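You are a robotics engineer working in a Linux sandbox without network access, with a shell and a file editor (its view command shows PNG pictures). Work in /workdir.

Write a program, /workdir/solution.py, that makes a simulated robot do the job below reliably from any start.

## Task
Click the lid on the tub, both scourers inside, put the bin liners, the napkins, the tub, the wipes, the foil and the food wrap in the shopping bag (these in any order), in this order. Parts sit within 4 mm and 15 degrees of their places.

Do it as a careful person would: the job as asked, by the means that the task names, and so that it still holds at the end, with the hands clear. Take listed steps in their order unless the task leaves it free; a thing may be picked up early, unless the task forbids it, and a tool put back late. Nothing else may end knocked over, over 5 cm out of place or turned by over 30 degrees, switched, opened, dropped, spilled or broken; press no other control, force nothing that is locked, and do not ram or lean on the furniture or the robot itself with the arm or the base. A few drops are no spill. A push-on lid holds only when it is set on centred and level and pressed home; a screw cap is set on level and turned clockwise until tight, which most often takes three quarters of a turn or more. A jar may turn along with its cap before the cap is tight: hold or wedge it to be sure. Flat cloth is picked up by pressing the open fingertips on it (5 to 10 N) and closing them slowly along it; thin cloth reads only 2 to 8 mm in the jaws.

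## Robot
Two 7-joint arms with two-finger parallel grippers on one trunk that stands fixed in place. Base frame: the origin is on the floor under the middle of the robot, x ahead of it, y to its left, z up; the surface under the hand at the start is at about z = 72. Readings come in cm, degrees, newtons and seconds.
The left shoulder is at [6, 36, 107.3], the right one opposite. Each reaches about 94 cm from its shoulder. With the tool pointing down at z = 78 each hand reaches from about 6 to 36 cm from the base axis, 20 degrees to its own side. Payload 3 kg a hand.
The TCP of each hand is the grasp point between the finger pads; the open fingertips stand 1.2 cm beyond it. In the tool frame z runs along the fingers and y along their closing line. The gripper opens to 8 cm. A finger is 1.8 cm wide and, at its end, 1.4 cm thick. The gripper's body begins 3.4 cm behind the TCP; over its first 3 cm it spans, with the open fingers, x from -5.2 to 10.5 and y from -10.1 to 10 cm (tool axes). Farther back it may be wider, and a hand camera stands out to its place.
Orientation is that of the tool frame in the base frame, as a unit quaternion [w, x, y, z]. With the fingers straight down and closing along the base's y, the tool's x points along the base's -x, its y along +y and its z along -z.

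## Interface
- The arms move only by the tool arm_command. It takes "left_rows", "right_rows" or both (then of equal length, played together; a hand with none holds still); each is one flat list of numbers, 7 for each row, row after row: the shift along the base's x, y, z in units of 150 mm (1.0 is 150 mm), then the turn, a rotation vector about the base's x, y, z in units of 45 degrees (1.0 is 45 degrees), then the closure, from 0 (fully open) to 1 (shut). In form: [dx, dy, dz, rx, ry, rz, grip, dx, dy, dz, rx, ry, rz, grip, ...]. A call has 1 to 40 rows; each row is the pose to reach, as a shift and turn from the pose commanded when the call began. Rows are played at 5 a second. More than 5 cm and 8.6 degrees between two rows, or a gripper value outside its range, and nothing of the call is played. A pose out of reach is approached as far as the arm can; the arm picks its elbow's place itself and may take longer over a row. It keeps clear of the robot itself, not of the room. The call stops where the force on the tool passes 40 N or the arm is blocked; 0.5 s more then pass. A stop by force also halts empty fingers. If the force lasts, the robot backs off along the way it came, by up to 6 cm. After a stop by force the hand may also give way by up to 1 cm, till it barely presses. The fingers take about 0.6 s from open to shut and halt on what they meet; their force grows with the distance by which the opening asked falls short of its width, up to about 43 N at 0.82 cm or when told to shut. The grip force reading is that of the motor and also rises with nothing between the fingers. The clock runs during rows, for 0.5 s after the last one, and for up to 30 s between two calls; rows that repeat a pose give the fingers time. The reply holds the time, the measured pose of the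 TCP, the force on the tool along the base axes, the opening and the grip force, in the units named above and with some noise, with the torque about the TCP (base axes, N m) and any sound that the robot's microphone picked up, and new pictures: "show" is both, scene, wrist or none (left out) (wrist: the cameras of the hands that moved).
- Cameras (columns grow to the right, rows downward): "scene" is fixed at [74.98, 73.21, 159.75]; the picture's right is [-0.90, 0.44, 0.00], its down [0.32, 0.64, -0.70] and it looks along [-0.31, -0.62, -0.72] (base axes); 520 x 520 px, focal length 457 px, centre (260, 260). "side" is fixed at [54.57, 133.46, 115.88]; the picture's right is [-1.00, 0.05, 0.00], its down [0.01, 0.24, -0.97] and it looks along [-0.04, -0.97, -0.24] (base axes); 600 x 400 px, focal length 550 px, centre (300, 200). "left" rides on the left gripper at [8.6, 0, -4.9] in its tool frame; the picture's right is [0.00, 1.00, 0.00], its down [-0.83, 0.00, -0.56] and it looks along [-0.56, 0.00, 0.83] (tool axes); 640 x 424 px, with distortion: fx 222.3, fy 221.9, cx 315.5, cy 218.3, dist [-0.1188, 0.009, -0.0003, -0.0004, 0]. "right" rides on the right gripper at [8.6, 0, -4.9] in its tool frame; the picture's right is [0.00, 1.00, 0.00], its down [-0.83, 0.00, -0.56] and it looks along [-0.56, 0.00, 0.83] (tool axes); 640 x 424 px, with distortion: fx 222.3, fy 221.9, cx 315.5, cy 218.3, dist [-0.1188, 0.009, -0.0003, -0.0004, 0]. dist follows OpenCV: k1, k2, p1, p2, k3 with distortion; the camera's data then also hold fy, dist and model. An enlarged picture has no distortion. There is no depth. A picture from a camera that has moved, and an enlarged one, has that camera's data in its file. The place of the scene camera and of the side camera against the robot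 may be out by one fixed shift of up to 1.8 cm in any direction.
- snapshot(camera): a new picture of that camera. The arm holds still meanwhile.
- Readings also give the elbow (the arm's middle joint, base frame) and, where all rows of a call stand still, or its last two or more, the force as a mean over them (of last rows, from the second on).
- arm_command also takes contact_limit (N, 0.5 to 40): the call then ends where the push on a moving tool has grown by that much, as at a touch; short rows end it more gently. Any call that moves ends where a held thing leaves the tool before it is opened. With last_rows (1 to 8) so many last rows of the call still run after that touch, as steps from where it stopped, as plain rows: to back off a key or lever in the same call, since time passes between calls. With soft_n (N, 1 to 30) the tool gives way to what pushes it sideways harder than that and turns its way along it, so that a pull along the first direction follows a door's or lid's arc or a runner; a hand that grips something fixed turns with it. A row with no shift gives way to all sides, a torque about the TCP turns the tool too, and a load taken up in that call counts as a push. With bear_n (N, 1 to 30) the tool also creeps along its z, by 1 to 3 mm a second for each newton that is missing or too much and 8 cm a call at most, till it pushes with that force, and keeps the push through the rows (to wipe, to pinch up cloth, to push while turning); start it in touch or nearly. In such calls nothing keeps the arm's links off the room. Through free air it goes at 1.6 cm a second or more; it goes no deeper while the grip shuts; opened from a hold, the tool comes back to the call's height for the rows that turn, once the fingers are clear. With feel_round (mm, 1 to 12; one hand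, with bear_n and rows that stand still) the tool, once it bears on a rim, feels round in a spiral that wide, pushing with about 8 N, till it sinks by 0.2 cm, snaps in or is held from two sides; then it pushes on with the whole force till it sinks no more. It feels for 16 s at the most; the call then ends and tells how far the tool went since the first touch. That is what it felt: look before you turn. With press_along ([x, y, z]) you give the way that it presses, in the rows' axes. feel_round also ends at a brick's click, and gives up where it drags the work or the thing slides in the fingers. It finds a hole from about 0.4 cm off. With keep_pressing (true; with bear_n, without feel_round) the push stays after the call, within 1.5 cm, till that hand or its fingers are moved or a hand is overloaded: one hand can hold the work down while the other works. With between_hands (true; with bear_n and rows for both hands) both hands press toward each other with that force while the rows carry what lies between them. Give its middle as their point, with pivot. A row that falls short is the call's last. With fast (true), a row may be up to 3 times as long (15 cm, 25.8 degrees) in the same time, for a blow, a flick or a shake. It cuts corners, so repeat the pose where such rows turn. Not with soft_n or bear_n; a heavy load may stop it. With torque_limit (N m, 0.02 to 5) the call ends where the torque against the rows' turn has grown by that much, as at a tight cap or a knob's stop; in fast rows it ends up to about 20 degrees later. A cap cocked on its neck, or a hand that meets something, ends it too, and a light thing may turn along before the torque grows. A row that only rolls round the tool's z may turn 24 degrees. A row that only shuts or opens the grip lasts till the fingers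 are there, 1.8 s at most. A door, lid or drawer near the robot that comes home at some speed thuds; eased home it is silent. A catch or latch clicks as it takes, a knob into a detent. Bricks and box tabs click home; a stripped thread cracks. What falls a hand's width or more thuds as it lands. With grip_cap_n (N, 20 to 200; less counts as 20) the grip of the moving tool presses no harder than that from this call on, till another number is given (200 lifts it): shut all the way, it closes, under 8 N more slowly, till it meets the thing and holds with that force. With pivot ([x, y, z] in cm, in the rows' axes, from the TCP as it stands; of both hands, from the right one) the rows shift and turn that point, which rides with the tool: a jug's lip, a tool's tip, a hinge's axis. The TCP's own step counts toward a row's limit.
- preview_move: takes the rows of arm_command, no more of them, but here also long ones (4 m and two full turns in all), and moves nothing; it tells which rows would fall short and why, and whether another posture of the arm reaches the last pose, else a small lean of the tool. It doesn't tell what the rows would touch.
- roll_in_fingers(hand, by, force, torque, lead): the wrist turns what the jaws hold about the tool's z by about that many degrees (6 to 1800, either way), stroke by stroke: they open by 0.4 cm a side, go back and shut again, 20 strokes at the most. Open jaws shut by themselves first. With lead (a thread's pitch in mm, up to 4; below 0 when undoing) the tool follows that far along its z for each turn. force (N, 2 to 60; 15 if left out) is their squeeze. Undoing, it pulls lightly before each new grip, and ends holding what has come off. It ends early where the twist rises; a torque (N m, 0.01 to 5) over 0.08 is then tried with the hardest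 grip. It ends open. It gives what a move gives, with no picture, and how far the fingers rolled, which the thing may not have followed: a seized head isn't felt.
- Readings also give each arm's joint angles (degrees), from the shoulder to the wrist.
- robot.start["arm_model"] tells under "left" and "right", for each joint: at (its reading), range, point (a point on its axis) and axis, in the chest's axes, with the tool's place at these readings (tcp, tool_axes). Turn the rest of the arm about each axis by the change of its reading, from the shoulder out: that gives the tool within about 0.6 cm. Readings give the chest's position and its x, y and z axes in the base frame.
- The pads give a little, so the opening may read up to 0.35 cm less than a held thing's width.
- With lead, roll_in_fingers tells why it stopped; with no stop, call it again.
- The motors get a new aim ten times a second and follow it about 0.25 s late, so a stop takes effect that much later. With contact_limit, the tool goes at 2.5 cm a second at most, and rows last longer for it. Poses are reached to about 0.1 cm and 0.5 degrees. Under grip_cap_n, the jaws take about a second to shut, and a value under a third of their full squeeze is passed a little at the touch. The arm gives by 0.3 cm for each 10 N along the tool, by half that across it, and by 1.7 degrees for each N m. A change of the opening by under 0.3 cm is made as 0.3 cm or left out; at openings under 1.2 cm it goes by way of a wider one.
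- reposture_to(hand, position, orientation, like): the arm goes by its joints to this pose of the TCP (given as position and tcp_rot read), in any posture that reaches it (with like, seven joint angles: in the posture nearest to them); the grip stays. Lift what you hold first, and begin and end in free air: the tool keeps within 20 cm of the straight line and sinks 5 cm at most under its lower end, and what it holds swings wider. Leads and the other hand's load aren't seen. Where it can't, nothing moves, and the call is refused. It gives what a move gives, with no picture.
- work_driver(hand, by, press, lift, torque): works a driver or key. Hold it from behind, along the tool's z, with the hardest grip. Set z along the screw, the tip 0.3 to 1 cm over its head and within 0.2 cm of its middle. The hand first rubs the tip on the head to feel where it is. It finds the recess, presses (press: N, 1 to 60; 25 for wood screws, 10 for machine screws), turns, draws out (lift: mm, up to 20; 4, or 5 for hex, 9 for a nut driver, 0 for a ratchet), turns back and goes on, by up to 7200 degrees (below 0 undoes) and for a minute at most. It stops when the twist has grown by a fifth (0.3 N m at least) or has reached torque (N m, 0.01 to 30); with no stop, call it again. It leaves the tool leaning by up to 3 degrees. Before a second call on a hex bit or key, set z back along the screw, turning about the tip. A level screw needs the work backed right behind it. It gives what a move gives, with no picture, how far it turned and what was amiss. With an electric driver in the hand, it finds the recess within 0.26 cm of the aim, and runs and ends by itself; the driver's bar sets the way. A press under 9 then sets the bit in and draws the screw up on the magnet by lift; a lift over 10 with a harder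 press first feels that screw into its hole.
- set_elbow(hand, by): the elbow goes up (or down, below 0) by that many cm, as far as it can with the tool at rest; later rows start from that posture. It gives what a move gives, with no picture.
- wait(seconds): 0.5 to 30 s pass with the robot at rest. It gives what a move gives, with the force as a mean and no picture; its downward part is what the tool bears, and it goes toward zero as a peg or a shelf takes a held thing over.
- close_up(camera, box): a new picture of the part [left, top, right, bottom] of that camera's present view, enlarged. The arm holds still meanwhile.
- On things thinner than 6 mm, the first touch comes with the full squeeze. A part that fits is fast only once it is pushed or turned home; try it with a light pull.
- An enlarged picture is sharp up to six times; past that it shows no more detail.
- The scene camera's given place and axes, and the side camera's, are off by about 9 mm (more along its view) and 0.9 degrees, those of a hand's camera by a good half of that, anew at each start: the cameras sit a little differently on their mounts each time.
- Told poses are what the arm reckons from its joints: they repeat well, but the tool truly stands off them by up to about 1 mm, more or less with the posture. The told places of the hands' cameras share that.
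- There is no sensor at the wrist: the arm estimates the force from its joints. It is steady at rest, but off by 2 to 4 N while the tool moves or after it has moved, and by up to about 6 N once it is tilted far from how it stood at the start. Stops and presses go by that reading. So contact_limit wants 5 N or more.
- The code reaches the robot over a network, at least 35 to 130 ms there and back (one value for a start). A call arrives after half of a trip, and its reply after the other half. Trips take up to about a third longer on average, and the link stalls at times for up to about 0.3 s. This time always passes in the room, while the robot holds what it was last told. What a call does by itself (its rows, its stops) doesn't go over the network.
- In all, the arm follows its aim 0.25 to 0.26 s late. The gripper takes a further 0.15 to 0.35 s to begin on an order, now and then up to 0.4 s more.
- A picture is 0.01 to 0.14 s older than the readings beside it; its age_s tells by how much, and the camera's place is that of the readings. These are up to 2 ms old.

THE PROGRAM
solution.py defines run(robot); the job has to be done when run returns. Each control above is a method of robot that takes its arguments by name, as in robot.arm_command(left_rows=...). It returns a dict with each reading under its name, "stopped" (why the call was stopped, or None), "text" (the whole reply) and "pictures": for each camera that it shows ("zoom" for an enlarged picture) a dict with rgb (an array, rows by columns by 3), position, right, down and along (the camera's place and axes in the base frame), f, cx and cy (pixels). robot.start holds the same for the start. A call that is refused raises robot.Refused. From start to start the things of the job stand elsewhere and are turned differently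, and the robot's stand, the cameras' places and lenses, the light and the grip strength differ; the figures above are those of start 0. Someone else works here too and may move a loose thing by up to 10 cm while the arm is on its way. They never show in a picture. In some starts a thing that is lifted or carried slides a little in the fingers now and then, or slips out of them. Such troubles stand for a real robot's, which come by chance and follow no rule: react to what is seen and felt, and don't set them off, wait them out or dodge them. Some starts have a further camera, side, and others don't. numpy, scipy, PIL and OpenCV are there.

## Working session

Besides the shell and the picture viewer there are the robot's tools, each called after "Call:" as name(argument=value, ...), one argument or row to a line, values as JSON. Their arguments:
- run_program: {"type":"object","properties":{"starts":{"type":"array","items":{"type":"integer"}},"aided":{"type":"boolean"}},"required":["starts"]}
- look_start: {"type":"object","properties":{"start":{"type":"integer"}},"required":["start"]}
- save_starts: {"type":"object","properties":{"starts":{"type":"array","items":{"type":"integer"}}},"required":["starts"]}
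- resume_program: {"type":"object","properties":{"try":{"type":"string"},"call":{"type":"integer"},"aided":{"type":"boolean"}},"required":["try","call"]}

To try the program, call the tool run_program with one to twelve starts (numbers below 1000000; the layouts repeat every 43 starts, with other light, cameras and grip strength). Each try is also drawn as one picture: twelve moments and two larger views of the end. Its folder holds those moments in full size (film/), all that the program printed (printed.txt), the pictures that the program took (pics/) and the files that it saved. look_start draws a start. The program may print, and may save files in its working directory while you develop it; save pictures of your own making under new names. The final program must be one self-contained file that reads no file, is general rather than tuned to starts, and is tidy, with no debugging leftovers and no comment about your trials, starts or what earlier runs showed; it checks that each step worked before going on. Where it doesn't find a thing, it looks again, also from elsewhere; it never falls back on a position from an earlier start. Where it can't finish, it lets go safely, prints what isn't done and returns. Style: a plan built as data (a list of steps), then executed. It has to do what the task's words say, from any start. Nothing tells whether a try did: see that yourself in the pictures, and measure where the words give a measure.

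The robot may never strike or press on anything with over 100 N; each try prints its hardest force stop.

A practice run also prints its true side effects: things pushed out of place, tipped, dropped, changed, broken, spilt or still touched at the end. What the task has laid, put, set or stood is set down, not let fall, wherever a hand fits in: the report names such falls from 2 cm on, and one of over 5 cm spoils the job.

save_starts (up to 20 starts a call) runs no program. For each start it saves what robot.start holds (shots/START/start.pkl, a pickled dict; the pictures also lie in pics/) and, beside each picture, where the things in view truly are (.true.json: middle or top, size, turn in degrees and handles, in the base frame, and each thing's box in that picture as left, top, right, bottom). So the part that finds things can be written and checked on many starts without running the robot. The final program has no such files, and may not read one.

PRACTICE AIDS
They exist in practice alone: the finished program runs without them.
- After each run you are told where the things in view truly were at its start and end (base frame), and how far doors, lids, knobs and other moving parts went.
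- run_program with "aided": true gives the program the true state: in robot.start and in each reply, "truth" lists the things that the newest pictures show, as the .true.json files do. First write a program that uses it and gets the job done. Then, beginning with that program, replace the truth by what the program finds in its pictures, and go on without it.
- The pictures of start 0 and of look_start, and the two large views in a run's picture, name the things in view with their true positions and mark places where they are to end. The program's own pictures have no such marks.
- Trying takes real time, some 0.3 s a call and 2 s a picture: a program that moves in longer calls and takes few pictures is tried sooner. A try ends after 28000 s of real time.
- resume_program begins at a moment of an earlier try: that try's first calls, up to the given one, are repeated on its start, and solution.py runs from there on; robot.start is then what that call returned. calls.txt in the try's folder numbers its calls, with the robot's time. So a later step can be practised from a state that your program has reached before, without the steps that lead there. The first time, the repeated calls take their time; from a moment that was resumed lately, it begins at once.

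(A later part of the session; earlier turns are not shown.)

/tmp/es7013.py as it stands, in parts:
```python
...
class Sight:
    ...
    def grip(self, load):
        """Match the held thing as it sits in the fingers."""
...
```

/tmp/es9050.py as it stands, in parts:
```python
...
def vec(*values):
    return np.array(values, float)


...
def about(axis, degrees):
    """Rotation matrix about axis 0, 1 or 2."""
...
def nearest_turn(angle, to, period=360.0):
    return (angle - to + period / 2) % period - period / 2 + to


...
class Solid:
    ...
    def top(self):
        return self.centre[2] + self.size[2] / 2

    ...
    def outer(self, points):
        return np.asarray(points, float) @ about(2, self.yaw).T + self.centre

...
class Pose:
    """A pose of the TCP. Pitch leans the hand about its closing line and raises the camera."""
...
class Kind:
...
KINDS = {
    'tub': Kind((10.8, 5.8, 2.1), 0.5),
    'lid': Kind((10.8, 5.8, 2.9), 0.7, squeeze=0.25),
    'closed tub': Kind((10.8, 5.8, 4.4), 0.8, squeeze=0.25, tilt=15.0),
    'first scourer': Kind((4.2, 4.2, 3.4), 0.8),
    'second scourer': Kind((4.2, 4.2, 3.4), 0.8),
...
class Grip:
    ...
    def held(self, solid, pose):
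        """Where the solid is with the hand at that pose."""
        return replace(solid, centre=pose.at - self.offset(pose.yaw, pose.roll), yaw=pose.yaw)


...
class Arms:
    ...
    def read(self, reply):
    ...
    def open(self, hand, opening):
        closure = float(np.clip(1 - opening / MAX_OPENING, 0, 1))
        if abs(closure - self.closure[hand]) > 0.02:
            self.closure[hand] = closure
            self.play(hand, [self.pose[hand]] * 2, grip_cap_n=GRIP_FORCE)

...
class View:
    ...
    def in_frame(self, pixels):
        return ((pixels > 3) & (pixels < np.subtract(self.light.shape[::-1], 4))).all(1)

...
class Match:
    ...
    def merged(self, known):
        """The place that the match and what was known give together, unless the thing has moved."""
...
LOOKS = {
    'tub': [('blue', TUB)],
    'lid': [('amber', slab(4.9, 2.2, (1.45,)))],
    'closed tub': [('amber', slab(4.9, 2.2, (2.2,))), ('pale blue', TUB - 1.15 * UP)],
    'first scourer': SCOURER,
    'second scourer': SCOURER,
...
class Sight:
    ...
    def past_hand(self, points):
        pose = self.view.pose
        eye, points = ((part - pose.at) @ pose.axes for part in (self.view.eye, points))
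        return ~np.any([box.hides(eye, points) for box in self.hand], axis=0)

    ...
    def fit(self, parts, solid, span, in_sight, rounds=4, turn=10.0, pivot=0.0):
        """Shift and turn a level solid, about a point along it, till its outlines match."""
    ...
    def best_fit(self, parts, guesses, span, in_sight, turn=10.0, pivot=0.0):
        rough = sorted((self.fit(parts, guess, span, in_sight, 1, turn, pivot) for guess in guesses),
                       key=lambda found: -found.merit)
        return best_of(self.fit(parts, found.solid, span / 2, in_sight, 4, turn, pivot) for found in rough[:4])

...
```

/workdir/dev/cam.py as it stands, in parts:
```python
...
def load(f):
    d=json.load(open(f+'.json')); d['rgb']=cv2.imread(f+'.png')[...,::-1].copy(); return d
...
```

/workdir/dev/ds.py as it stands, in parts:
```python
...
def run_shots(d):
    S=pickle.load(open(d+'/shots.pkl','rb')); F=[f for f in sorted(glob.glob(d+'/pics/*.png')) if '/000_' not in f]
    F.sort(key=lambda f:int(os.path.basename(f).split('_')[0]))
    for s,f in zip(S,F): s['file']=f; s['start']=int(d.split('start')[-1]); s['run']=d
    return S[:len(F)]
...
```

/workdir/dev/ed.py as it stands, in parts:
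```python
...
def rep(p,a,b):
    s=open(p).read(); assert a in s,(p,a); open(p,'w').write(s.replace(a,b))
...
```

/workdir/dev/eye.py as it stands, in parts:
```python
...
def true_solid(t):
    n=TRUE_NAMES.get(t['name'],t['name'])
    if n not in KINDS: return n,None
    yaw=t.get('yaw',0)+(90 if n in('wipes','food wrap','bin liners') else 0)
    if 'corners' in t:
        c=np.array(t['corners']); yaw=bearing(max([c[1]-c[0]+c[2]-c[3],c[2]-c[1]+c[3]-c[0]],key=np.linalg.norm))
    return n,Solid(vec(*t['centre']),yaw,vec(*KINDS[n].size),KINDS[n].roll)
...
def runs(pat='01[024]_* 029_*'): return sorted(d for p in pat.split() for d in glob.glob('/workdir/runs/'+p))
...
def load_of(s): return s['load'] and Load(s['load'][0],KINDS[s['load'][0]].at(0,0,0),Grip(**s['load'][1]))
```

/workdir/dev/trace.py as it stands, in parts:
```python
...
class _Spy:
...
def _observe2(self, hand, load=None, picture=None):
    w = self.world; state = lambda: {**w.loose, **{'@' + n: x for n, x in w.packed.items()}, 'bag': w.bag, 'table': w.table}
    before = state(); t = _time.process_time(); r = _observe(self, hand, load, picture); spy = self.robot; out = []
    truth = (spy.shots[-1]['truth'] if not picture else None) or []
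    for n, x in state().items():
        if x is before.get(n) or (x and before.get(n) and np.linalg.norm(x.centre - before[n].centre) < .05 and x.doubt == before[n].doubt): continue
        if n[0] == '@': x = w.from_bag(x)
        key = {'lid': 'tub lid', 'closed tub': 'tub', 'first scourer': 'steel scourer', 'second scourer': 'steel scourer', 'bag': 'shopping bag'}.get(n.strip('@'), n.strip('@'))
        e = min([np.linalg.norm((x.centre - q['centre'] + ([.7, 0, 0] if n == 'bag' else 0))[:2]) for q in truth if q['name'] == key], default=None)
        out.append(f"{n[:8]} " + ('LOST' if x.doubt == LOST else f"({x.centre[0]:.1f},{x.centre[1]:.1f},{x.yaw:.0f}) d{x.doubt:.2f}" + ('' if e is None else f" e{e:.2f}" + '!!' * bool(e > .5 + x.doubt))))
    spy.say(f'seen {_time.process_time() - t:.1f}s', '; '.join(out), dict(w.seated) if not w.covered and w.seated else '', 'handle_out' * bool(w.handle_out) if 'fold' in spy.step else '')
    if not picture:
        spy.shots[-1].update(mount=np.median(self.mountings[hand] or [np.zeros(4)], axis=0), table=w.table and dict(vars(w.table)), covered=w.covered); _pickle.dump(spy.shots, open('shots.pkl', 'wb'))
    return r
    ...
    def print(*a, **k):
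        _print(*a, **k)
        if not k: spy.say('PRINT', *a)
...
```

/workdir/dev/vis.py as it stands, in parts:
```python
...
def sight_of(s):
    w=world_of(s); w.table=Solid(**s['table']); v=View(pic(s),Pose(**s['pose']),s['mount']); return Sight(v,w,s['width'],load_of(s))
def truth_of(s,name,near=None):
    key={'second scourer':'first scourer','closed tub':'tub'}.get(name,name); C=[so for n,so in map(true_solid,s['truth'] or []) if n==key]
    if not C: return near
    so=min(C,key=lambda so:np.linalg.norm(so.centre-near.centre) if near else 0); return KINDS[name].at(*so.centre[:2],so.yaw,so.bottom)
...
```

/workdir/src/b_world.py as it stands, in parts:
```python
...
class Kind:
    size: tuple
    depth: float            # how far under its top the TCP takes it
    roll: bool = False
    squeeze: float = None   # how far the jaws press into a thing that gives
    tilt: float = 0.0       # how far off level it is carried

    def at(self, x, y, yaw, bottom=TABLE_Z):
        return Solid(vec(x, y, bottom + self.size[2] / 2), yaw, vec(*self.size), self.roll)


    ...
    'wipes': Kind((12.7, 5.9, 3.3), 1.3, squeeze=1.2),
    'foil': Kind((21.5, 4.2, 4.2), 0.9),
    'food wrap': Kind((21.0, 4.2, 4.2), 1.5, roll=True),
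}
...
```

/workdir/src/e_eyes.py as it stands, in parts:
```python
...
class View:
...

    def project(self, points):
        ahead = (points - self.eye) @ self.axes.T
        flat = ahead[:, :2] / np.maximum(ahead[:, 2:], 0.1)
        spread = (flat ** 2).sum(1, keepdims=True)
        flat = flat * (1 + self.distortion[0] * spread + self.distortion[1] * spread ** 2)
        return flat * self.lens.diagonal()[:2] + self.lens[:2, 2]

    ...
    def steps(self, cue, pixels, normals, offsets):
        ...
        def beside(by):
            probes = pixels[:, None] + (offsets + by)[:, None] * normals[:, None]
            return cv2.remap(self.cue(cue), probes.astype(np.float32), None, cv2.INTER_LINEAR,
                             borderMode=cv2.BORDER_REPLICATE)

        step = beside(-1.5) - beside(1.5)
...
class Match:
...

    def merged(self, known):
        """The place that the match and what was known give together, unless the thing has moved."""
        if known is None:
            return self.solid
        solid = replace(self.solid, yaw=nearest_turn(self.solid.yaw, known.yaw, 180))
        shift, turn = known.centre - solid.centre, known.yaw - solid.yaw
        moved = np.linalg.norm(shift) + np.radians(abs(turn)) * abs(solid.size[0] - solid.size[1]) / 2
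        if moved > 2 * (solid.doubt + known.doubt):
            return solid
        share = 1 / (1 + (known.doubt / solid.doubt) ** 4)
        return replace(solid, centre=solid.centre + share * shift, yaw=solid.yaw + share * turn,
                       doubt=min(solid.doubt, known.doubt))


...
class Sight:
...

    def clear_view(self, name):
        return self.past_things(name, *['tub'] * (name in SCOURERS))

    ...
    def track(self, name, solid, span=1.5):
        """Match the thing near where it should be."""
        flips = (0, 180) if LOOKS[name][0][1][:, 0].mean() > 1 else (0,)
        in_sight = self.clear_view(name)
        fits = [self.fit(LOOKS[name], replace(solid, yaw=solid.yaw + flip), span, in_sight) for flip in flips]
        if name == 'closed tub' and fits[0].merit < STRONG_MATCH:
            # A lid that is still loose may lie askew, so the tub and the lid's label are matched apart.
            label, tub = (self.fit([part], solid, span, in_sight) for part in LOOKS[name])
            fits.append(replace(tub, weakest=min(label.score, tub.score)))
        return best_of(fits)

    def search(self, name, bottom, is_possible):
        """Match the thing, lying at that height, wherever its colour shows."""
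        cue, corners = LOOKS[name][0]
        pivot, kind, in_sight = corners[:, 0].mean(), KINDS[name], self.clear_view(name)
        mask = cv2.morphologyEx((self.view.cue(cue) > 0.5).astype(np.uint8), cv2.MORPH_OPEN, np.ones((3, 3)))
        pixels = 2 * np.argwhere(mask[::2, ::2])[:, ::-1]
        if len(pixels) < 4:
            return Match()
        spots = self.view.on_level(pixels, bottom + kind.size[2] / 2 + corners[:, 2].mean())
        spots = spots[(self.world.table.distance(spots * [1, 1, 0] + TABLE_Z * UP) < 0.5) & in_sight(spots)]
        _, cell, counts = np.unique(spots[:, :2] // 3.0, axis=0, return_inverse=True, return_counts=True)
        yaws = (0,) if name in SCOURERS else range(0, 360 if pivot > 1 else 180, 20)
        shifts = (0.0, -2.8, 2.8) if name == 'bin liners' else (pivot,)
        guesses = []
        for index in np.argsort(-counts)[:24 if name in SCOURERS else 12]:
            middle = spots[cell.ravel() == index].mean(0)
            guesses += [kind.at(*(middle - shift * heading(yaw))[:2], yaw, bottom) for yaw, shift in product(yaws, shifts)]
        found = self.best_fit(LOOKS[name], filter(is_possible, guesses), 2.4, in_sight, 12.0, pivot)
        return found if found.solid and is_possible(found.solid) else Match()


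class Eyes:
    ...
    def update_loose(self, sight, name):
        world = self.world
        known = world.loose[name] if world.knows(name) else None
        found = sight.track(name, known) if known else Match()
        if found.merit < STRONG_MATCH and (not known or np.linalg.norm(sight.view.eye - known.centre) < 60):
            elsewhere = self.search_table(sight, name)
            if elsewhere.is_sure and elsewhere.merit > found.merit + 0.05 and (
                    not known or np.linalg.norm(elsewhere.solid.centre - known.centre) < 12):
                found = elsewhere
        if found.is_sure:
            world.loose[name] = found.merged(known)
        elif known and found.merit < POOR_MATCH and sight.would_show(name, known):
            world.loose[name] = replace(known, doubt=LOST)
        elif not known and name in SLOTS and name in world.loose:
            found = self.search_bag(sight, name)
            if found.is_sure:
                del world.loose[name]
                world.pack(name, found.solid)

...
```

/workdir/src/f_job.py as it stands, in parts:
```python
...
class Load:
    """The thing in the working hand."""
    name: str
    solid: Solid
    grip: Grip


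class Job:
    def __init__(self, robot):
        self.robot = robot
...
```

View /tmp/a.png

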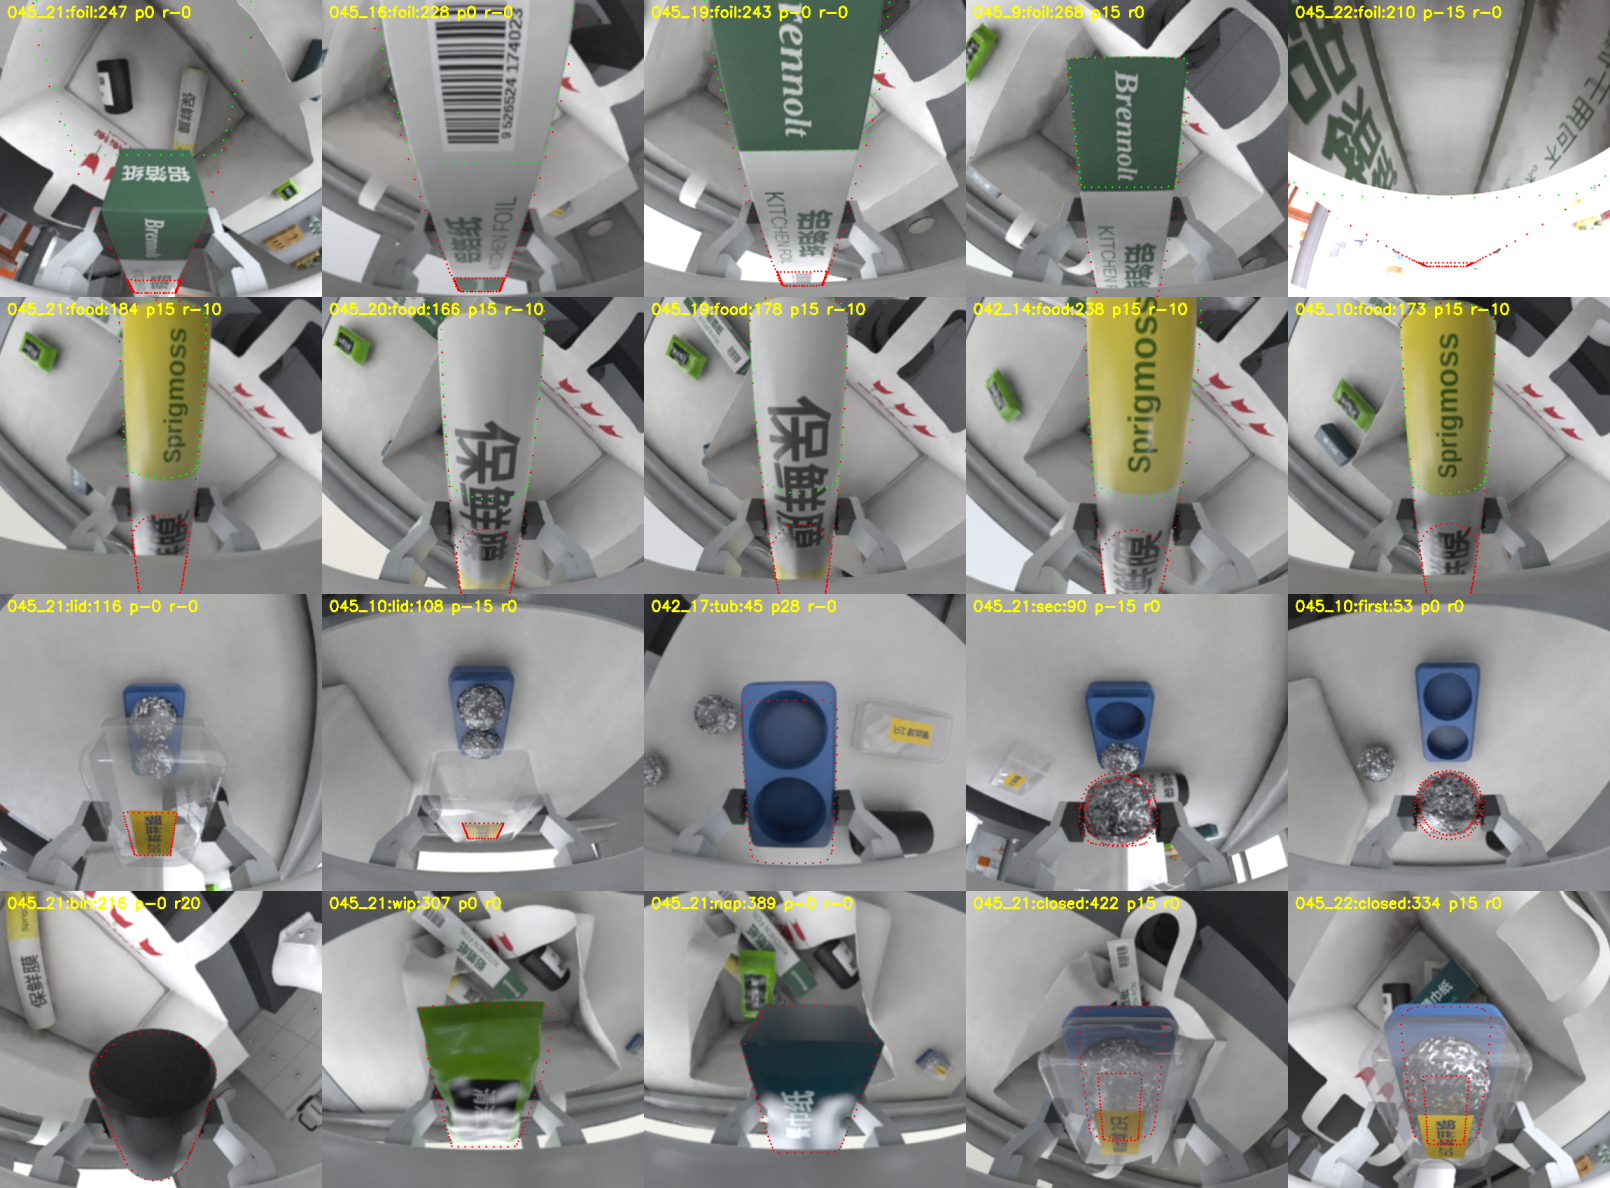

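```bash
cd /workdir; cat > /tmp/s3.py <<'E'
NOVIS=1
exec(open('/workdir/dev/vis.py').read())
from collections import defaultdict
def in_fingers(self, load):
    name=load.name
    solid = load.grip.held(load.solid, self.view.pose)
    flips = (0, 180) if LOOKS[name][0][1][:, 0].mean() > 1 else (0,)
    reach=solid.size[0]//2
    guesses = [replace(solid, centre=solid.outer([x+load.grip.along,0,0]), yaw=solid.yaw+flip) for x in np.arange(-reach, reach+.1, 1.0) for flip in flips]
    return self.best_fit(LOOKS[name], guesses, 0.7, self.past_hand, turn=3.0)
R=defaultdict(list)
for d in runs(sys.argv[1]):
    try: ss=run_shots(d)
    except Exception as e: continue
    for s in ss:
        if not s['load'] or not s['truth'] or s['load'][0]=='closed tub': continue
        if len(sys.argv)>2 and not any(s['load'][0].startswith(x) for x in sys.argv[2:]): continue
        l=load_of(s); p=Pose(**s['pose']); b=l.grip.held(l.solid,p)
        key={'lid':'tub lid','closed tub':'tub','first scourer':'steel scourer','second scourer':'steel scourer'}.get(l.name,l.name)
        T=[t for t in s['truth'] if t['name']==key]
        if not T: continue
        t=min(T,key=lambda t:np.linalg.norm(t['centre']-b.centre))
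        t0=time.time(); m=in_fingers(sight_of(s),l); dt=time.time()-t0
        e=(m.solid.centre-vec(*t['centre']))@about(2,p.yaw)
        R[key].append((m.merit,e[0],e[1],m.solid.doubt,dt))
        if m.merit<.6 or abs(e[0])>.35 or m.solid.doubt>.9: print(d[-12:],s['n'],l.name,f'p{p.pitch:.0f} along {l.grip.along} merit {m.merit:.2f} seen {m.seen:.2f} doubt {m.solid.doubt:.2f}',e[:2])
for k,v in R.items():
    v=np.array(v); print(k,len(v),'merit',np.percentile(v[:,0],[0,10,50]),'ex',np.percentile(v[:,1],[0,10,50,90,100]),'ey',np.abs(v[:,2]).max().round(2),'t',v[:,4].mean().round(2))
E
export OMP_NUM_THREADS=1; python3 /tmp/s3.py '04[0-5]_*'
```

```text
s/040_start0 295 napkins p-0 along 0.0 merit 0.44 seen 0.95 doubt 0.19 [-0.4   0.02]
s/040_start0 327 wipes p-0 along 0.0 merit 0.43 seen 0.92 doubt 0.22 [-0.08 -0.44]
s/040_start8 281 napkins p0 along 0.0 merit 0.55 seen 0.95 doubt 0.17 [-0.32  0.05]
s/040_start8 312 wipes p-0 along 0.0 merit 0.45 seen 0.83 doubt 0.24 [-0.1  -0.18]
s/041_start1 285 napkins p0 along 0.0 merit 0.59 seen 0.78 doubt 0.25 [-0.23  0.03]
s/041_start1 317 wipes p-0 along 0.0 merit 0.46 seen 0.85 doubt 0.22 [-0.16 -0.34]
s/041_start2 305 napkins p-15 along 1.2 merit 0.44 seen 0.80 doubt 0.32 [-0.35 -0.03]
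s/041_start2 336 wipes p-15 along 1.2 merit 0.30 seen 0.83 doubt 0.67 [ 3.7  -0.02]
s/041_start3 186 food wrap p15 along 0.0 merit 0.51 seen 0.00 doubt 11.25 [-11.06   0.06]
s/041_start3 313 napkins p49 along 3.0 merit 0.82 seen 0.78 doubt 0.18 [0.42 0.09]
s/041_start3 345 napkins p0 along 0.0 merit 0.47 seen 0.93 doubt 0.17 [-0.28 -0.05]
s/041_start3 376 wipes p0 along 0.0 merit 0.37 seen 0.85 doubt 0.22 [-0.02 -0.4 ]
s/041_start4 55 second scourer p0 along 0.0 merit 0.68 seen 0.77 doubt 0.26 [-0.37  0.03]
s/041_start4 213 foil p15 along -3.0 merit 0.50 seen 0.00 doubt 17.53 [ 0.07 -0.03]
s/041_start4 280 napkins p0 along 0.0 merit 0.49 seen 0.95 doubt 0.17 [-0.42  0.03]
s/041_start4 312 wipes p0 along 0.0 merit 0.40 seen 0.85 doubt 0.24 [0.15 0.21]
s/041_start5 35 tub p-15 along -1.2 merit 0.58 seen 1.00 doubt 0.32 [-0.21 -0.05]
s/041_start5 59 first scourer p0 along 0.0 merit 0.56 seen 0.77 doubt 0.27 [-0.35 -0.03]
s/041_start5 198 food wrap p15 along 0.0 merit 0.46 seen 0.18 doubt 5.90 [4.23 0.09]
s/041_start5 324 napkins p-0 along 0.0 merit 0.56 seen 0.82 doubt 0.25 [-0.32  0.03]
s/041_start5 356 wipes p-0 along 0.0 merit 0.54 seen 0.83 doubt 0.25 [-0.1 -0. ]
s/041_start6 315 napkins p0 along 0.0 merit 0.48 seen 0.72 doubt 0.18 [-5.4   0.14]
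s/041_start6 346 wipes p0 along 0.0 merit 0.52 seen 0.92 doubt 0.19 [-0.11 -0.26]
/042_start10 300 napkins p-0 along 0.0 merit 0.36 seen 0.75 doubt 0.17 [-5.87  0.16]
/042_start10 332 wipes p-0 along 0.0 merit 0.58 seen 0.85 doubt 0.23 [-0.07  0.04]
/042_start11 230 foil p0 along 0.0 merit 0.73 seen 0.63 doubt 0.39 [ 0.49 -0.04]
/042_start11 324 napkins p-0 along 0.0 merit 0.54 seen 0.93 doubt 0.17 [-0.23 -0.09]
/042_start11 360 wipes p-0 along -1.2 merit 0.18 seen 0.80 doubt 0.24 [-1.22 -0.53]
/042_start12 236 foil p0 along 0.0 merit 0.60 seen 0.43 doubt 0.84 [-0.36  0.15]
/042_start12 311 napkins p-15 along 3.0 merit 0.40 seen 0.88 doubt 0.19 [-0.08 -0.07]
/042_start12 342 wipes p-15 along 1.2 merit 0.53 seen 0.85 doubt 0.28 [-0.6  -0.47]
/042_start13 77 second scourer p-28 along 0.0 merit 0.60 seen 0.72 doubt 1.43 [-0.08  0.02]
/042_start13 189 food wrap p15 along 0.0 merit 0.51 seen 0.00 doubt 10.24 [-9.77  0.1 ]
/042_start13 254 foil p15 along -3.0 merit 0.51 seen 0.00 doubt 17.56 [-0.   -0.08]
/042_start13 321 napkins p0 along 0.0 merit 0.35 seen 0.95 doubt 0.18 [-0.13 -0.17]
/042_start13 352 wipes p0 along 0.0 merit 0.56 seen 0.83 doubt 0.24 [-0.1  -0.21]
/042_start14 169 lid p-0 along 0.0 merit 0.57 seen 1.00 doubt 0.15 [-0.36 -0.08]
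/042_start14 371 napkins p-0 along 0.0 merit 0.52 seen 0.95 doubt 0.17 [-0.24 -0.08]
/042_start14 403 wipes p1 along 0.0 merit 0.44 seen 0.93 doubt 0.18 [-0.02 -0.62]
/042_start15 28 first scourer p0 along 0.0 merit 0.60 seen 0.75 doubt 0.28 [-0.53 -0.05]
/042_start15 281 napkins p-15 along 0.0 merit 0.54 seen 0.87 doubt 0.31 [-0.47 -0.04]
/042_start15 341 wipes p-15 along 0.0 merit 0.46 seen 0.82 doubt 0.45 [ 0.39 -0.06]
/042_start16 228 foil p-0 along 0.0 merit 0.68 seen 0.82 doubt 0.26 [0.42 0.03]
/042_start16 289 napkins p-28 along -3.0 merit 0.71 seen 1.00 doubt 0.98 [-0.43  0.26]
/042_start16 314 napkins p-0 along 0.0 merit 0.40 seen 0.93 doubt 0.19 [ 0.01 -0.26]
/042_start17 255 foil p-0 along 0.0 merit 0.59 seen 0.60 doubt 0.43 [0.22 0.08]
/042_start17 346 napkins p-0 along 0.0 merit 0.53 seen 0.95 doubt 0.17 [-0.3   0.04]
/042_start17 377 wipes p0 along 0.0 merit 0.34 seen 0.85 doubt 0.22 [ 0.16 -0.29]
s/042_start7 54 second scourer p-28 along 0.0 merit 0.79 seen 0.73 doubt 0.94 [-0.09 -0.02]
s/042_start7 350 napkins p-0 along 0.0 merit 0.55 seen 0.95 doubt 0.17 [-0.27 -0.04]
s/042_start7 381 wipes p0 along 0.0 merit 0.55 seen 0.93 doubt 0.18 [-0.17 -0.43]
s/042_start9 91 lid p0 along 0.0 merit 0.49 seen 1.00 doubt 0.16 [ 0.   -0.03]
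s/042_start9 94 lid p0 along 0.0 merit 0.51 seen 1.00 doubt 0.16 [-0.05 -0.08]
s/042_start9 579 napkins p50 along 3.0 merit 0.25 seen 0.35 doubt 1.01 [5.78 0.58]
s/042_start9 618 napkins p0 along 1.2 merit 0.48 seen 0.95 doubt 0.16 [0.79 0.02]
s/042_start9 649 wipes p-0 along 0.0 merit 0.57 seen 0.83 doubt 0.22 [-0.08 -0.14]
/045_start10 266 wipes p0 along 0.0 merit 0.36 seen 0.92 doubt 0.19 [-0.07 -0.31]
/045_start10 299 napkins p-0 along 0.0 merit 0.49 seen 0.75 doubt 0.17 [-6.07  0.01]
/045_start15 28 first scourer p-0 along 0.0 merit 0.74 seen 0.75 doubt 0.28 [-0.37 -0.06]
/045_start15 177 bin liners p-0 along 0.0 merit 0.59 seen 0.80 doubt 0.27 [-0.15 -0.14]
/045_start15 210 foil p-0 along 0.0 merit 0.59 seen 0.40 doubt 0.99 [-0.54  0.04]
/045_start15 242 wipes p15 along 3.0 merit 0.54 seen 0.83 doubt 0.17 [ 0.39 -0.22]
/045_start15 273 napkins p-0 along -3.0 merit 0.58 seen 0.70 doubt 0.46 [-0.26 -0.02]
/045_start16 87 lid p0 along 0.0 merit 0.54 seen 1.00 doubt 0.15 [-0.51 -0.04]
/045_start16 260 wipes p0 along 0.0 merit 0.33 seen 0.85 doubt 0.24 [-0.13 -0.26]
/045_start16 290 napkins p40 along 3.0 merit 0.80 seen 0.95 doubt 0.12 [0.4  0.13]
/045_start16 315 napkins p-0 along 0.0 merit 0.38 seen 0.95 doubt 0.18 [-0.31 -0.07]
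/045_start19 178 food wrap p15 along 0.0 merit 0.51 seen 0.00 doubt 11.12 [-10.99  -0.03]
/045_start19 243 foil p-0 along 0.0 merit 0.48 seen 0.57 doubt 0.49 [ 0.02 -0.08]
/045_start19 275 wipes p-0 along 0.0 merit 0.32 seen 0.92 doubt 0.19 [-0.15 -0.38]
/045_start19 307 napkins p0 along 0.0 merit 0.53 seen 0.90 doubt 0.19 [-0.2   0.05]
/045_start20 166 food wrap p15 along 0.0 merit 0.47 seen 0.00 doubt 10.59 [-11.32  -0.07]
/045_start20 262 wipes p-0 along 0.0 merit 0.32 seen 0.57 doubt 0.26 [-7.36  0.32]
/045_start20 294 napkins p-0 along 0.0 merit 0.51 seen 0.93 doubt 0.19 [-0.26 -0.03]
/045_start21 36 tub p-15 along -1.2 merit 0.58 seen 1.00 doubt 0.30 [-0.2  -0.06]
/045_start21 90 second scourer p-15 along 0.0 merit 0.59 seen 0.77 doubt 0.38 [-0.25  0.08]
/045_start21 247 foil p0 along 0.0 merit 0.55 seen 0.53 doubt 1.22 [0.   0.08]
/045_start21 307 wipes p0 along 0.0 merit 0.45 seen 0.67 doubt 0.35 [-0.   -0.16]
/045_start22 210 foil p-15 along 1.2 merit 0.53 seen 0.08 doubt 13.51 [-2.07 -0.04]
/045_start22 244 wipes p-0 along 0.0 merit 0.33 seen 0.83 doubt 0.24 [0.03 0.  ]
/045_start22 301 napkins p0 along 0.0 merit 0.42 seen 0.93 doubt 0.18 [-0.07 -0.26]
/045_start23 165 food wrap p15 along 0.0 merit 0.49 seen 0.10 doubt 30.55 [ 8.46 -0.02]
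/045_start23 230 foil p-0 along 0.0 merit 0.71 seen 0.68 doubt 0.36 [0.38 0.01]
/045_start23 261 wipes p-0 along 0.0 merit 0.31 seen 0.85 doubt 0.24 [-0.14 -0.12]
s/045_start9 91 lid p-0 along 0.0 merit 0.55 seen 1.00 doubt 0.16 [ 0.04 -0.12]
s/045_start9 318 wipes p-0 along 0.0 merit 0.37 seen 0.53 doubt 0.29 [-7.17  0.38]
s/045_start9 349 napkins p50 along 3.0 merit 0.26 seen 0.20 doubt 3.30 [7.1  1.79]
s/045_start9 386 napkins p0 along 1.2 merit 0.40 seen 0.93 doubt 0.16 [0.57 0.09]
steel scourer 66 merit [0.56 0.64 0.72] ex [-0.53 -0.3  -0.08  0.06  0.2 ] ey 0.15 t 0.07
tub lid 31 merit [0.49 0.55 0.85] ex [-0.51 -0.32 -0.06  0.09  0.23] ey 0.12 t 0.07
food wrap 27 merit [0.46 0.5  0.76] ex [-11.32 -10.26   0.11   0.2    8.46] ey 0.16 t 0.15
bin liners 28 merit [0.59 0.61 0.68] ex [-0.21 -0.15 -0.06  0.02  0.05] ey 0.32 t 0.08
foil 27 merit [0.48 0.52 0.68] ex [-2.07 -0.33  0.08  0.32  0.49] ey 0.19 t 0.16
napkins 36 merit [0.25 0.37 0.52] ex [-6.07 -0.45 -0.24  0.49  7.1 ] ey 1.79 t 0.09
wipes 26 merit [0.18 0.31 0.43] ex [-7.36 -0.91 -0.09  0.27  3.7 ] ey 0.62 t 0.07
tub 9 merit [0.58 0.58 0.64] ex [-0.27 -0.22 -0.18  0.05  0.08] ey 0.11 t 0.07
```

```bash
cd /workdir; cat dev/ed.py; cat > /tmp/e1.py <<'E'
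exec(open('/workdir/dev/ed.py').read())
rep(W,"""    tilt: float = 0.0       # how far off level it is carried
""","""    tilt: float = 0.0       # how far off level it is carried
    period: int = 180       # the turn after which it looks the same
""")
rep(W,"'foil': Kind((21.5, 4.2, 4.2), 0.9),","'foil': Kind((21.5, 4.2, 4.2), 0.9, period=360),")
rep(W,"'food wrap': Kind((21.0, 4.2, 4.2), 1.5, roll=True),","'food wrap': Kind((21.0, 4.2, 4.2), 1.5, roll=True, period=360),")
rep(E,"def merged(self, known):","def merged(self, known, period=180):")
rep(E,"yaw=nearest_turn(self.solid.yaw, known.yaw, 180))\n        shift","yaw=nearest_turn(self.solid.yaw, known.yaw, period))\n        shift")
rep(E,"""        flips = (0, 180) if LOOKS[name][0][1][:, 0].mean() > 1 else (0,)
        in_sight = self.clear_view(name)
        fits = [self.fit(LOOKS[name], replace(solid, yaw=solid.yaw + flip), span, in_sight) for flip in flips]
""","""        in_sight = self.clear_view(name)
        fits = [self.fit(LOOKS[name], replace(solid, yaw=solid.yaw + flip), span, in_sight)
                for flip in range(0, KINDS[name].period, 180)]
""")
rep(E,"range(0, 360 if pivot > 1 else 180, 20)","range(0, kind.period, 20)")
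rep(E,"world.loose[name] = found.merged(known)","world.loose[name] = found.merged(known, KINDS[name].period)")
rep(E,"""    def clear_view(self, name):""","""    def slides(self, load):
        \"\"\"The shifts of the held thing along its length that agree with the colour mark on its top.\"\"\"
        cue, corners = LOOKS[load.name][0]
        solid = load.grip.held(load.solid, self.view.pose)
        half = solid.size[0] / 2
        places = load.grip.along + np.arange(-10.0, 10.0, 0.1)
        points = solid.outer(list(product(places, np.linspace(-0.9, 0.9, 7), [solid.size[2] / 2 - 0.1])))
        pixels = self.view.project(points)
        shown = (self.view.in_frame(pixels) & self.past_hand(points)).reshape(len(places), -1).all(1)
        marked = self.view.sample(cue, pixels.reshape(len(places), -1, 2)[shown]).mean(1) > 0.25
        shifts = load.grip.along + np.arange(0.5 - half, half - 0.5, 0.1)
        on_thing = load.facing * (places[shown] - shifts[:, None])
        expected = (corners[:, 0].min() < on_thing) & (on_thing < corners[:, 0].max())
        errors = ((expected != marked) * np.where(np.abs(on_thing) < half, 0.1, 0.03)).sum(1)
        self.dbg = errors, marked, shown
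        return shifts[errors < min(errors.min() + 0.15, 1.5)]

    def clear_view(self, name):""")
rep(E,"""            probes = pixels[:, None] + (offsets + by)[:, None] * normals[:, None]
            return cv2.remap(self.cue(cue), probes.astype(np.float32), None, cv2.INTER_LINEAR,
                             borderMode=cv2.BORDER_REPLICATE)
""","""            return self.sample(cue, pixels[:, None] + (offsets + by)[:, None] * normals[:, None])
""")
rep(E,"""    def project(self, points):""","""    def sample(self, cue, pixels):
        return cv2.remap(self.cue(cue), pixels.astype(np.float32), None, cv2.INTER_LINEAR,
                         borderMode=cv2.BORDER_REPLICATE)

    def project(self, points):""")
rep(J,"""    grip: Grip


class Job""","""    grip: Grip
    facing: float = 1.0     # -1 where its heading is opposite to the hand's


class Job""")
E
python3 /tmp/e1.py
cat > /tmp/s4.py <<'E'
NOVIS=1
exec(open('/workdir/dev/vis.py').read())
for d in runs(sys.argv[1]):
    try: ss=run_shots(d)
    except Exception as e: continue
    for s in ss:
        if not s['load'] or not s['truth'] or s['load'][0] not in ('lid','foil','food wrap'): continue
        l=load_of(s); p=Pose(**s['pose']); b=l.grip.held(l.solid,p)
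        t=[t for t in s['truth'] if t['name']=={'lid':'tub lid'}.get(l.name,l.name)][0]
        e=((vec(*t['centre'])-b.centre)@about(2,p.yaw))[0]; so=true_solid(t)[1]
        l.facing=np.sign(np.cos(np.radians(so.yaw-p.yaw)))*(1 if len(sys.argv)<3 else -1)*(-1 if l.name=='food wrap' and 0 else 1)
        S=sight_of(s); r=S.slides(l); er,mk,sh=S.dbg
        bad=not len(r) or r.min()-e>.15 or e-r.max()>.15 or np.ptp(r)>.6
        if bad: print(d[-12:],s['n'],l.name,f'p{p.pitch:.0f} along {l.grip.along} facing {l.facing} true {e:.2f} got',r[[0,-1]] if len(r) else None,f'err {er.min():.2f} vis {sh.sum()/10} marked {mk.sum()/10}')
E
export OMP_NUM_THREADS=1; python3 /tmp/s4.py '04[0-5]_*'
```

```text
def sub(p,a,b,new):
    s=open(p).read(); i=s.index(a); j=s.index(b,i) if b else len(s); open(p,'w').write(s[:i]+new+s[j:])
def rep(p,a,b):
    s=open(p).read(); assert a in s,(p,a); open(p,'w').write(s.replace(a,b))
G,W,P,A,E,J=['/workdir/src/'+n+'.py' for n in('a_geometry','b_world','c_planner','d_arms','e_eyes','f_job')]
s/040_start0 79 lid p0 along 0.0 facing -1.0 true 0.11 got [0.3 0.3] err 0.00 vis 18.1 marked 4.9
s/040_start0 226 foil p-0 along 0.0 facing -1.0 true -0.04 got [-10.25  -4.45] err 1.14 vis 20.0 marked 3.8
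s/040_start8 217 foil p15 along -3.0 facing 1.0 true -0.07 got None err 2.46 vis 14.5 marked 6.1
s/041_start1 156 food wrap p15 along 0.0 facing -1.0 true -0.25 got [-0.   0.2] err 0.00 vis 12.3 marked 7.1
s/041_start1 218 foil p15 along 0.0 facing 1.0 true -0.24 got None err 3.27 vis 13.4 marked 7.4
s/041_start2 155 food wrap p15 along 0.0 facing -1.0 true -0.17 got [-0.   0.2] err 0.00 vis 12.9 marked 6.9
s/041_start2 240 foil p-0 along 0.0 facing 1.0 true 0.03 got None err 2.45 vis 16.7 marked 6.3
s/041_start3 104 lid p-0 along 0.0 facing -1.0 true -0.06 got [0.1 0.4] err 0.30 vis 19.8 marked 5.2
s/041_start3 186 food wrap p15 along 0.0 facing 1.0 true -0.16 got [-0.7 -0.5] err 0.00 vis 12.6 marked 1.0
s/041_start3 251 foil p0 along 0.0 facing 1.0 true -0.20 got [ 9.55 10.15] err 1.23 vis 18.8 marked 4.1
s/041_start4 148 food wrap p-0 along 1.2 facing -1.0 true 0.03 got [0.2 0.4] err 0.00 vis 16.6 marked 5.4
s/041_start4 213 foil p15 along -3.0 facing -1.0 true 0.02 got [-13.25  -7.25] err 0.03 vis 14.8 marked 0.1
s/041_start5 198 food wrap p15 along 0.0 facing 1.0 true -0.21 got [-0.8  9.9] err 0.00 vis 12.4 marked 0.0
s/041_start5 260 foil p0 along 0.0 facing 1.0 true -0.04 got [ 5.25 10.15] err 1.38 vis 16.0 marked 4.6
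s/041_start6 231 foil p0 along 0.0 facing 1.0 true 0.05 got None err 2.51 vis 18.4 marked 5.8
/042_start10 108 lid p-15 along -1.2 facing -1.0 true 0.11 got [0.7 0.7] err 0.00 vis 19.8 marked 4.9
/042_start10 174 food wrap p15 along 0.0 facing -1.0 true -0.12 got [0.1 0.3] err 0.00 vis 12.6 marked 7.2
/042_start10 236 foil p0 along 0.0 facing 1.0 true -0.10 got None err 3.31 vis 16.8 marked 7.3
/042_start11 165 food wrap p15 along 0.0 facing -1.0 true 0.07 got [0.3 0.5] err 0.00 vis 12.5 marked 6.6
/042_start11 230 foil p0 along 0.0 facing 1.0 true -0.09 got [ 9.35 10.15] err 1.20 vis 18.7 marked 4.0
/042_start12 171 food wrap p15 along 0.0 facing -1.0 true 0.02 got [0.2 0.3] err 0.00 vis 12.8 marked 7.3
/042_start12 236 foil p0 along 0.0 facing -1.0 true 0.04 got [-10.25  -4.75] err 0.54 vis 17.6 marked 1.8
/042_start13 254 foil p15 along -3.0 facing -1.0 true 0.11 got [-13.25  -7.15] err 0.00 vis 14.9 marked 0.0
/042_start14 169 lid p-0 along 0.0 facing 1.0 true 0.03 got [-0.2 -0.2] err 0.00 vis 16.2 marked 4.9
/042_start14 303 foil p-0 along 0.0 facing 1.0 true -0.19 got [ 8.85 10.15] err 0.96 vis 18.5 marked 3.2
/042_start15 213 foil p0 along 1.2 facing -1.0 true 0.09 got [-9.05 -4.75] err 1.16 vis 16.9 marked 2.7
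/042_start16 154 food wrap p15 along 0.0 facing -1.0 true -0.09 got [0.1 0.3] err 0.00 vis 13.7 marked 7.2
/042_start16 228 foil p-0 along 0.0 facing -1.0 true 0.03 got [-10.25  -4.15] err 1.05 vis 19.6 marked 3.5
/042_start17 193 food wrap p-0 along 1.2 facing -1.0 true 0.01 got [0.2 0.4] err 0.00 vis 17.5 marked 4.8
/042_start17 255 foil p-0 along 0.0 facing 1.0 true -0.15 got [ 8.95 10.15] err 1.14 vis 18.8 marked 3.8
s/042_start7 151 food wrap p15 along 0.0 facing -1.0 true 0.18 got [0.4 0.6] err 0.00 vis 12.8 marked 7.2
s/042_start7 219 foil p15 along -3.0 facing 1.0 true 0.15 got None err 1.66 vis 14.4 marked 5.3
s/042_start9 91 lid p0 along 0.0 facing -1.0 true -0.16 got [-0.   0.3] err 0.30 vis 19.5 marked 5.2
s/042_start9 432 food wrap p15 along 0.0 facing -1.0 true 0.02 got [0.2 0.4] err 0.00 vis 12.2 marked 6.3
s/042_start9 513 foil p-0 along 1.2 facing 1.0 true -0.09 got [ 9.85 11.35] err 1.05 vis 18.1 marked 3.5
/045_start10 108 lid p-15 along -1.2 facing -1.0 true 0.21 got [0.6 0.8] err 0.20 vis 19.8 marked 4.7
/045_start10 173 food wrap p15 along 0.0 facing -1.0 true -0.07 got [0.1 0.3] err 0.00 vis 12.7 marked 7.2
/045_start10 235 foil p-0 along 0.0 facing 1.0 true -0.16 got None err 3.51 vis 17.1 marked 7.5
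/045_start15 77 lid p0 along 0.0 facing 1.0 true 0.11 got [-0.3 -0.1] err 0.20 vis 16.2 marked 4.7
/045_start15 145 food wrap p15 along 0.0 facing -1.0 true -0.13 got [0.1 0.3] err 0.00 vis 12.6 marked 7.2
/045_start15 210 foil p-0 along 0.0 facing -1.0 true -0.00 got [-10.25  -5.05] err 0.48 vis 17.2 marked 1.6
/045_start16 87 lid p0 along 0.0 facing 1.0 true -0.01 got [-0.5 -0.3] err 0.20 vis 19.2 marked 4.7
/045_start16 154 food wrap p15 along 0.0 facing -1.0 true 0.03 got [0.2 0.3] err 0.00 vis 13.6 marked 7.3
/045_start16 228 foil p0 along 0.0 facing -1.0 true 0.06 got [-10.25  -4.35] err 1.11 vis 19.6 marked 3.7
/045_start19 178 food wrap p15 along 0.0 facing 1.0 true -0.08 got [-0.4  9.9] err 0.00 vis 12.9 marked 0.1
/045_start19 243 foil p-0 along 0.0 facing 1.0 true -0.07 got [ 8.55 10.15] err 1.23 vis 17.7 marked 4.1
/045_start20 166 food wrap p15 along 0.0 facing 1.0 true 0.65 got [-0.   0.2] err 0.20 vis 13.3 marked 0.5
/045_start20 231 foil p-0 along 0.0 facing -1.0 true 0.30 got [-10.25  -4.55] err 1.17 vis 19.3 marked 3.9
/045_start21 184 food wrap p15 along 0.0 facing -1.0 true -0.12 got [0.1 0.3] err 0.00 vis 11.9 marked 7.2
/045_start21 247 foil p0 along 0.0 facing 1.0 true 7.42 got None err 1.96 vis 19.0 marked 7.7
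/045_start22 147 food wrap p15 along 0.0 facing -1.0 true 0.03 got [0.3 0.5] err 0.00 vis 12.7 marked 6.9
/045_start22 210 foil p-15 along 1.2 facing -1.0 true 0.15 got [-9.05 -1.75] err 0.00 vis 18.8 marked 0.0
/045_start23 165 food wrap p15 along 0.0 facing 1.0 true -0.06 got [-0.2  9.9] err 0.00 vis 12.6 marked 0.1
/045_start23 230 foil p-0 along 0.0 facing -1.0 true 0.06 got [-10.25  -4.05] err 1.02 vis 19.2 marked 3.4
s/045_start9 91 lid p-0 along 0.0 facing -1.0 true 0.01 got [0.2 0.4] err 0.20 vis 19.5 marked 5.1
s/045_start9 119 lid p-0 along 0.0 facing -1.0 true -0.06 got [0.1 0.5] err 0.40 vis 19.4 marked 5.3
s/045_start9 268 foil p15 along -3.0 facing 1.0 true -0.00 got None err 2.76 vis 14.0 marked 6.4
```

```bash
cd /workdir; cat > /tmp/s5.py <<'E'
NOVIS=1
exec(open('/workdir/dev/vis.py').read())
L=[]
for d in runs(sys.argv[1]):
    try: ss=run_shots(d)
    except Exception as e: continue
    for s in ss:
        if not s['load'] or not s['truth'] or s['load'][0] not in (sys.argv[2],): continue
        l=load_of(s); p=Pose(**s['pose']); b=l.grip.held(l.solid,p); S=sight_of(s); v=S.view
        xs=np.arange(-12,12,.1); ys=np.arange(-2.5,2.5,.1)
        P=b.outer(list(product(xs,ys,[b.size[2]/2-.1]))); uv=v.project(P); sh=(v.in_frame(uv)&S.past_hand(P)).reshape(len(xs),-1)
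        uv=uv.reshape(len(xs),-1,2); c=v.sample(LOOKS[l.name][0][0],uv)
        im=cv2.remap((np.clip(v.rgb*.6,0,1)**.8*255).astype(np.uint8)[...,::-1].copy(),uv.astype(np.float32),None,cv2.INTER_LINEAR); im[~sh]=(80,0,80)
        o=np.hstack([im,np.dstack([(c*255).astype(np.uint8)]*3)]); cv2.putText(o,d[-6:].strip('_star')+f' p{p.pitch:.0f}',(0,10),0,.4,(0,255,255),1); L.append(o)
while len(L)%14: L.append(L[0]*0)
cv2.imwrite('/tmp/%s.png'%sys.argv[3],np.vstack([np.hstack(L[i:i+14]) for i in range(0,len(L),14)]))
E
export OMP_NUM_THREADS=1; python3 /tmp/s5.py '04[0-5]_*' foil a & python3 /tmp/s5.py '04[0-5]_*' 'food wrap' b; wait; python3 -c "
import cv2,numpy as np
cv2.imwrite('/tmp/a.png',np.vstack([cv2.imread('/tmp/a.png'),cv2.imread('/tmp/b.png')]))"
```

```text
(no output)
```

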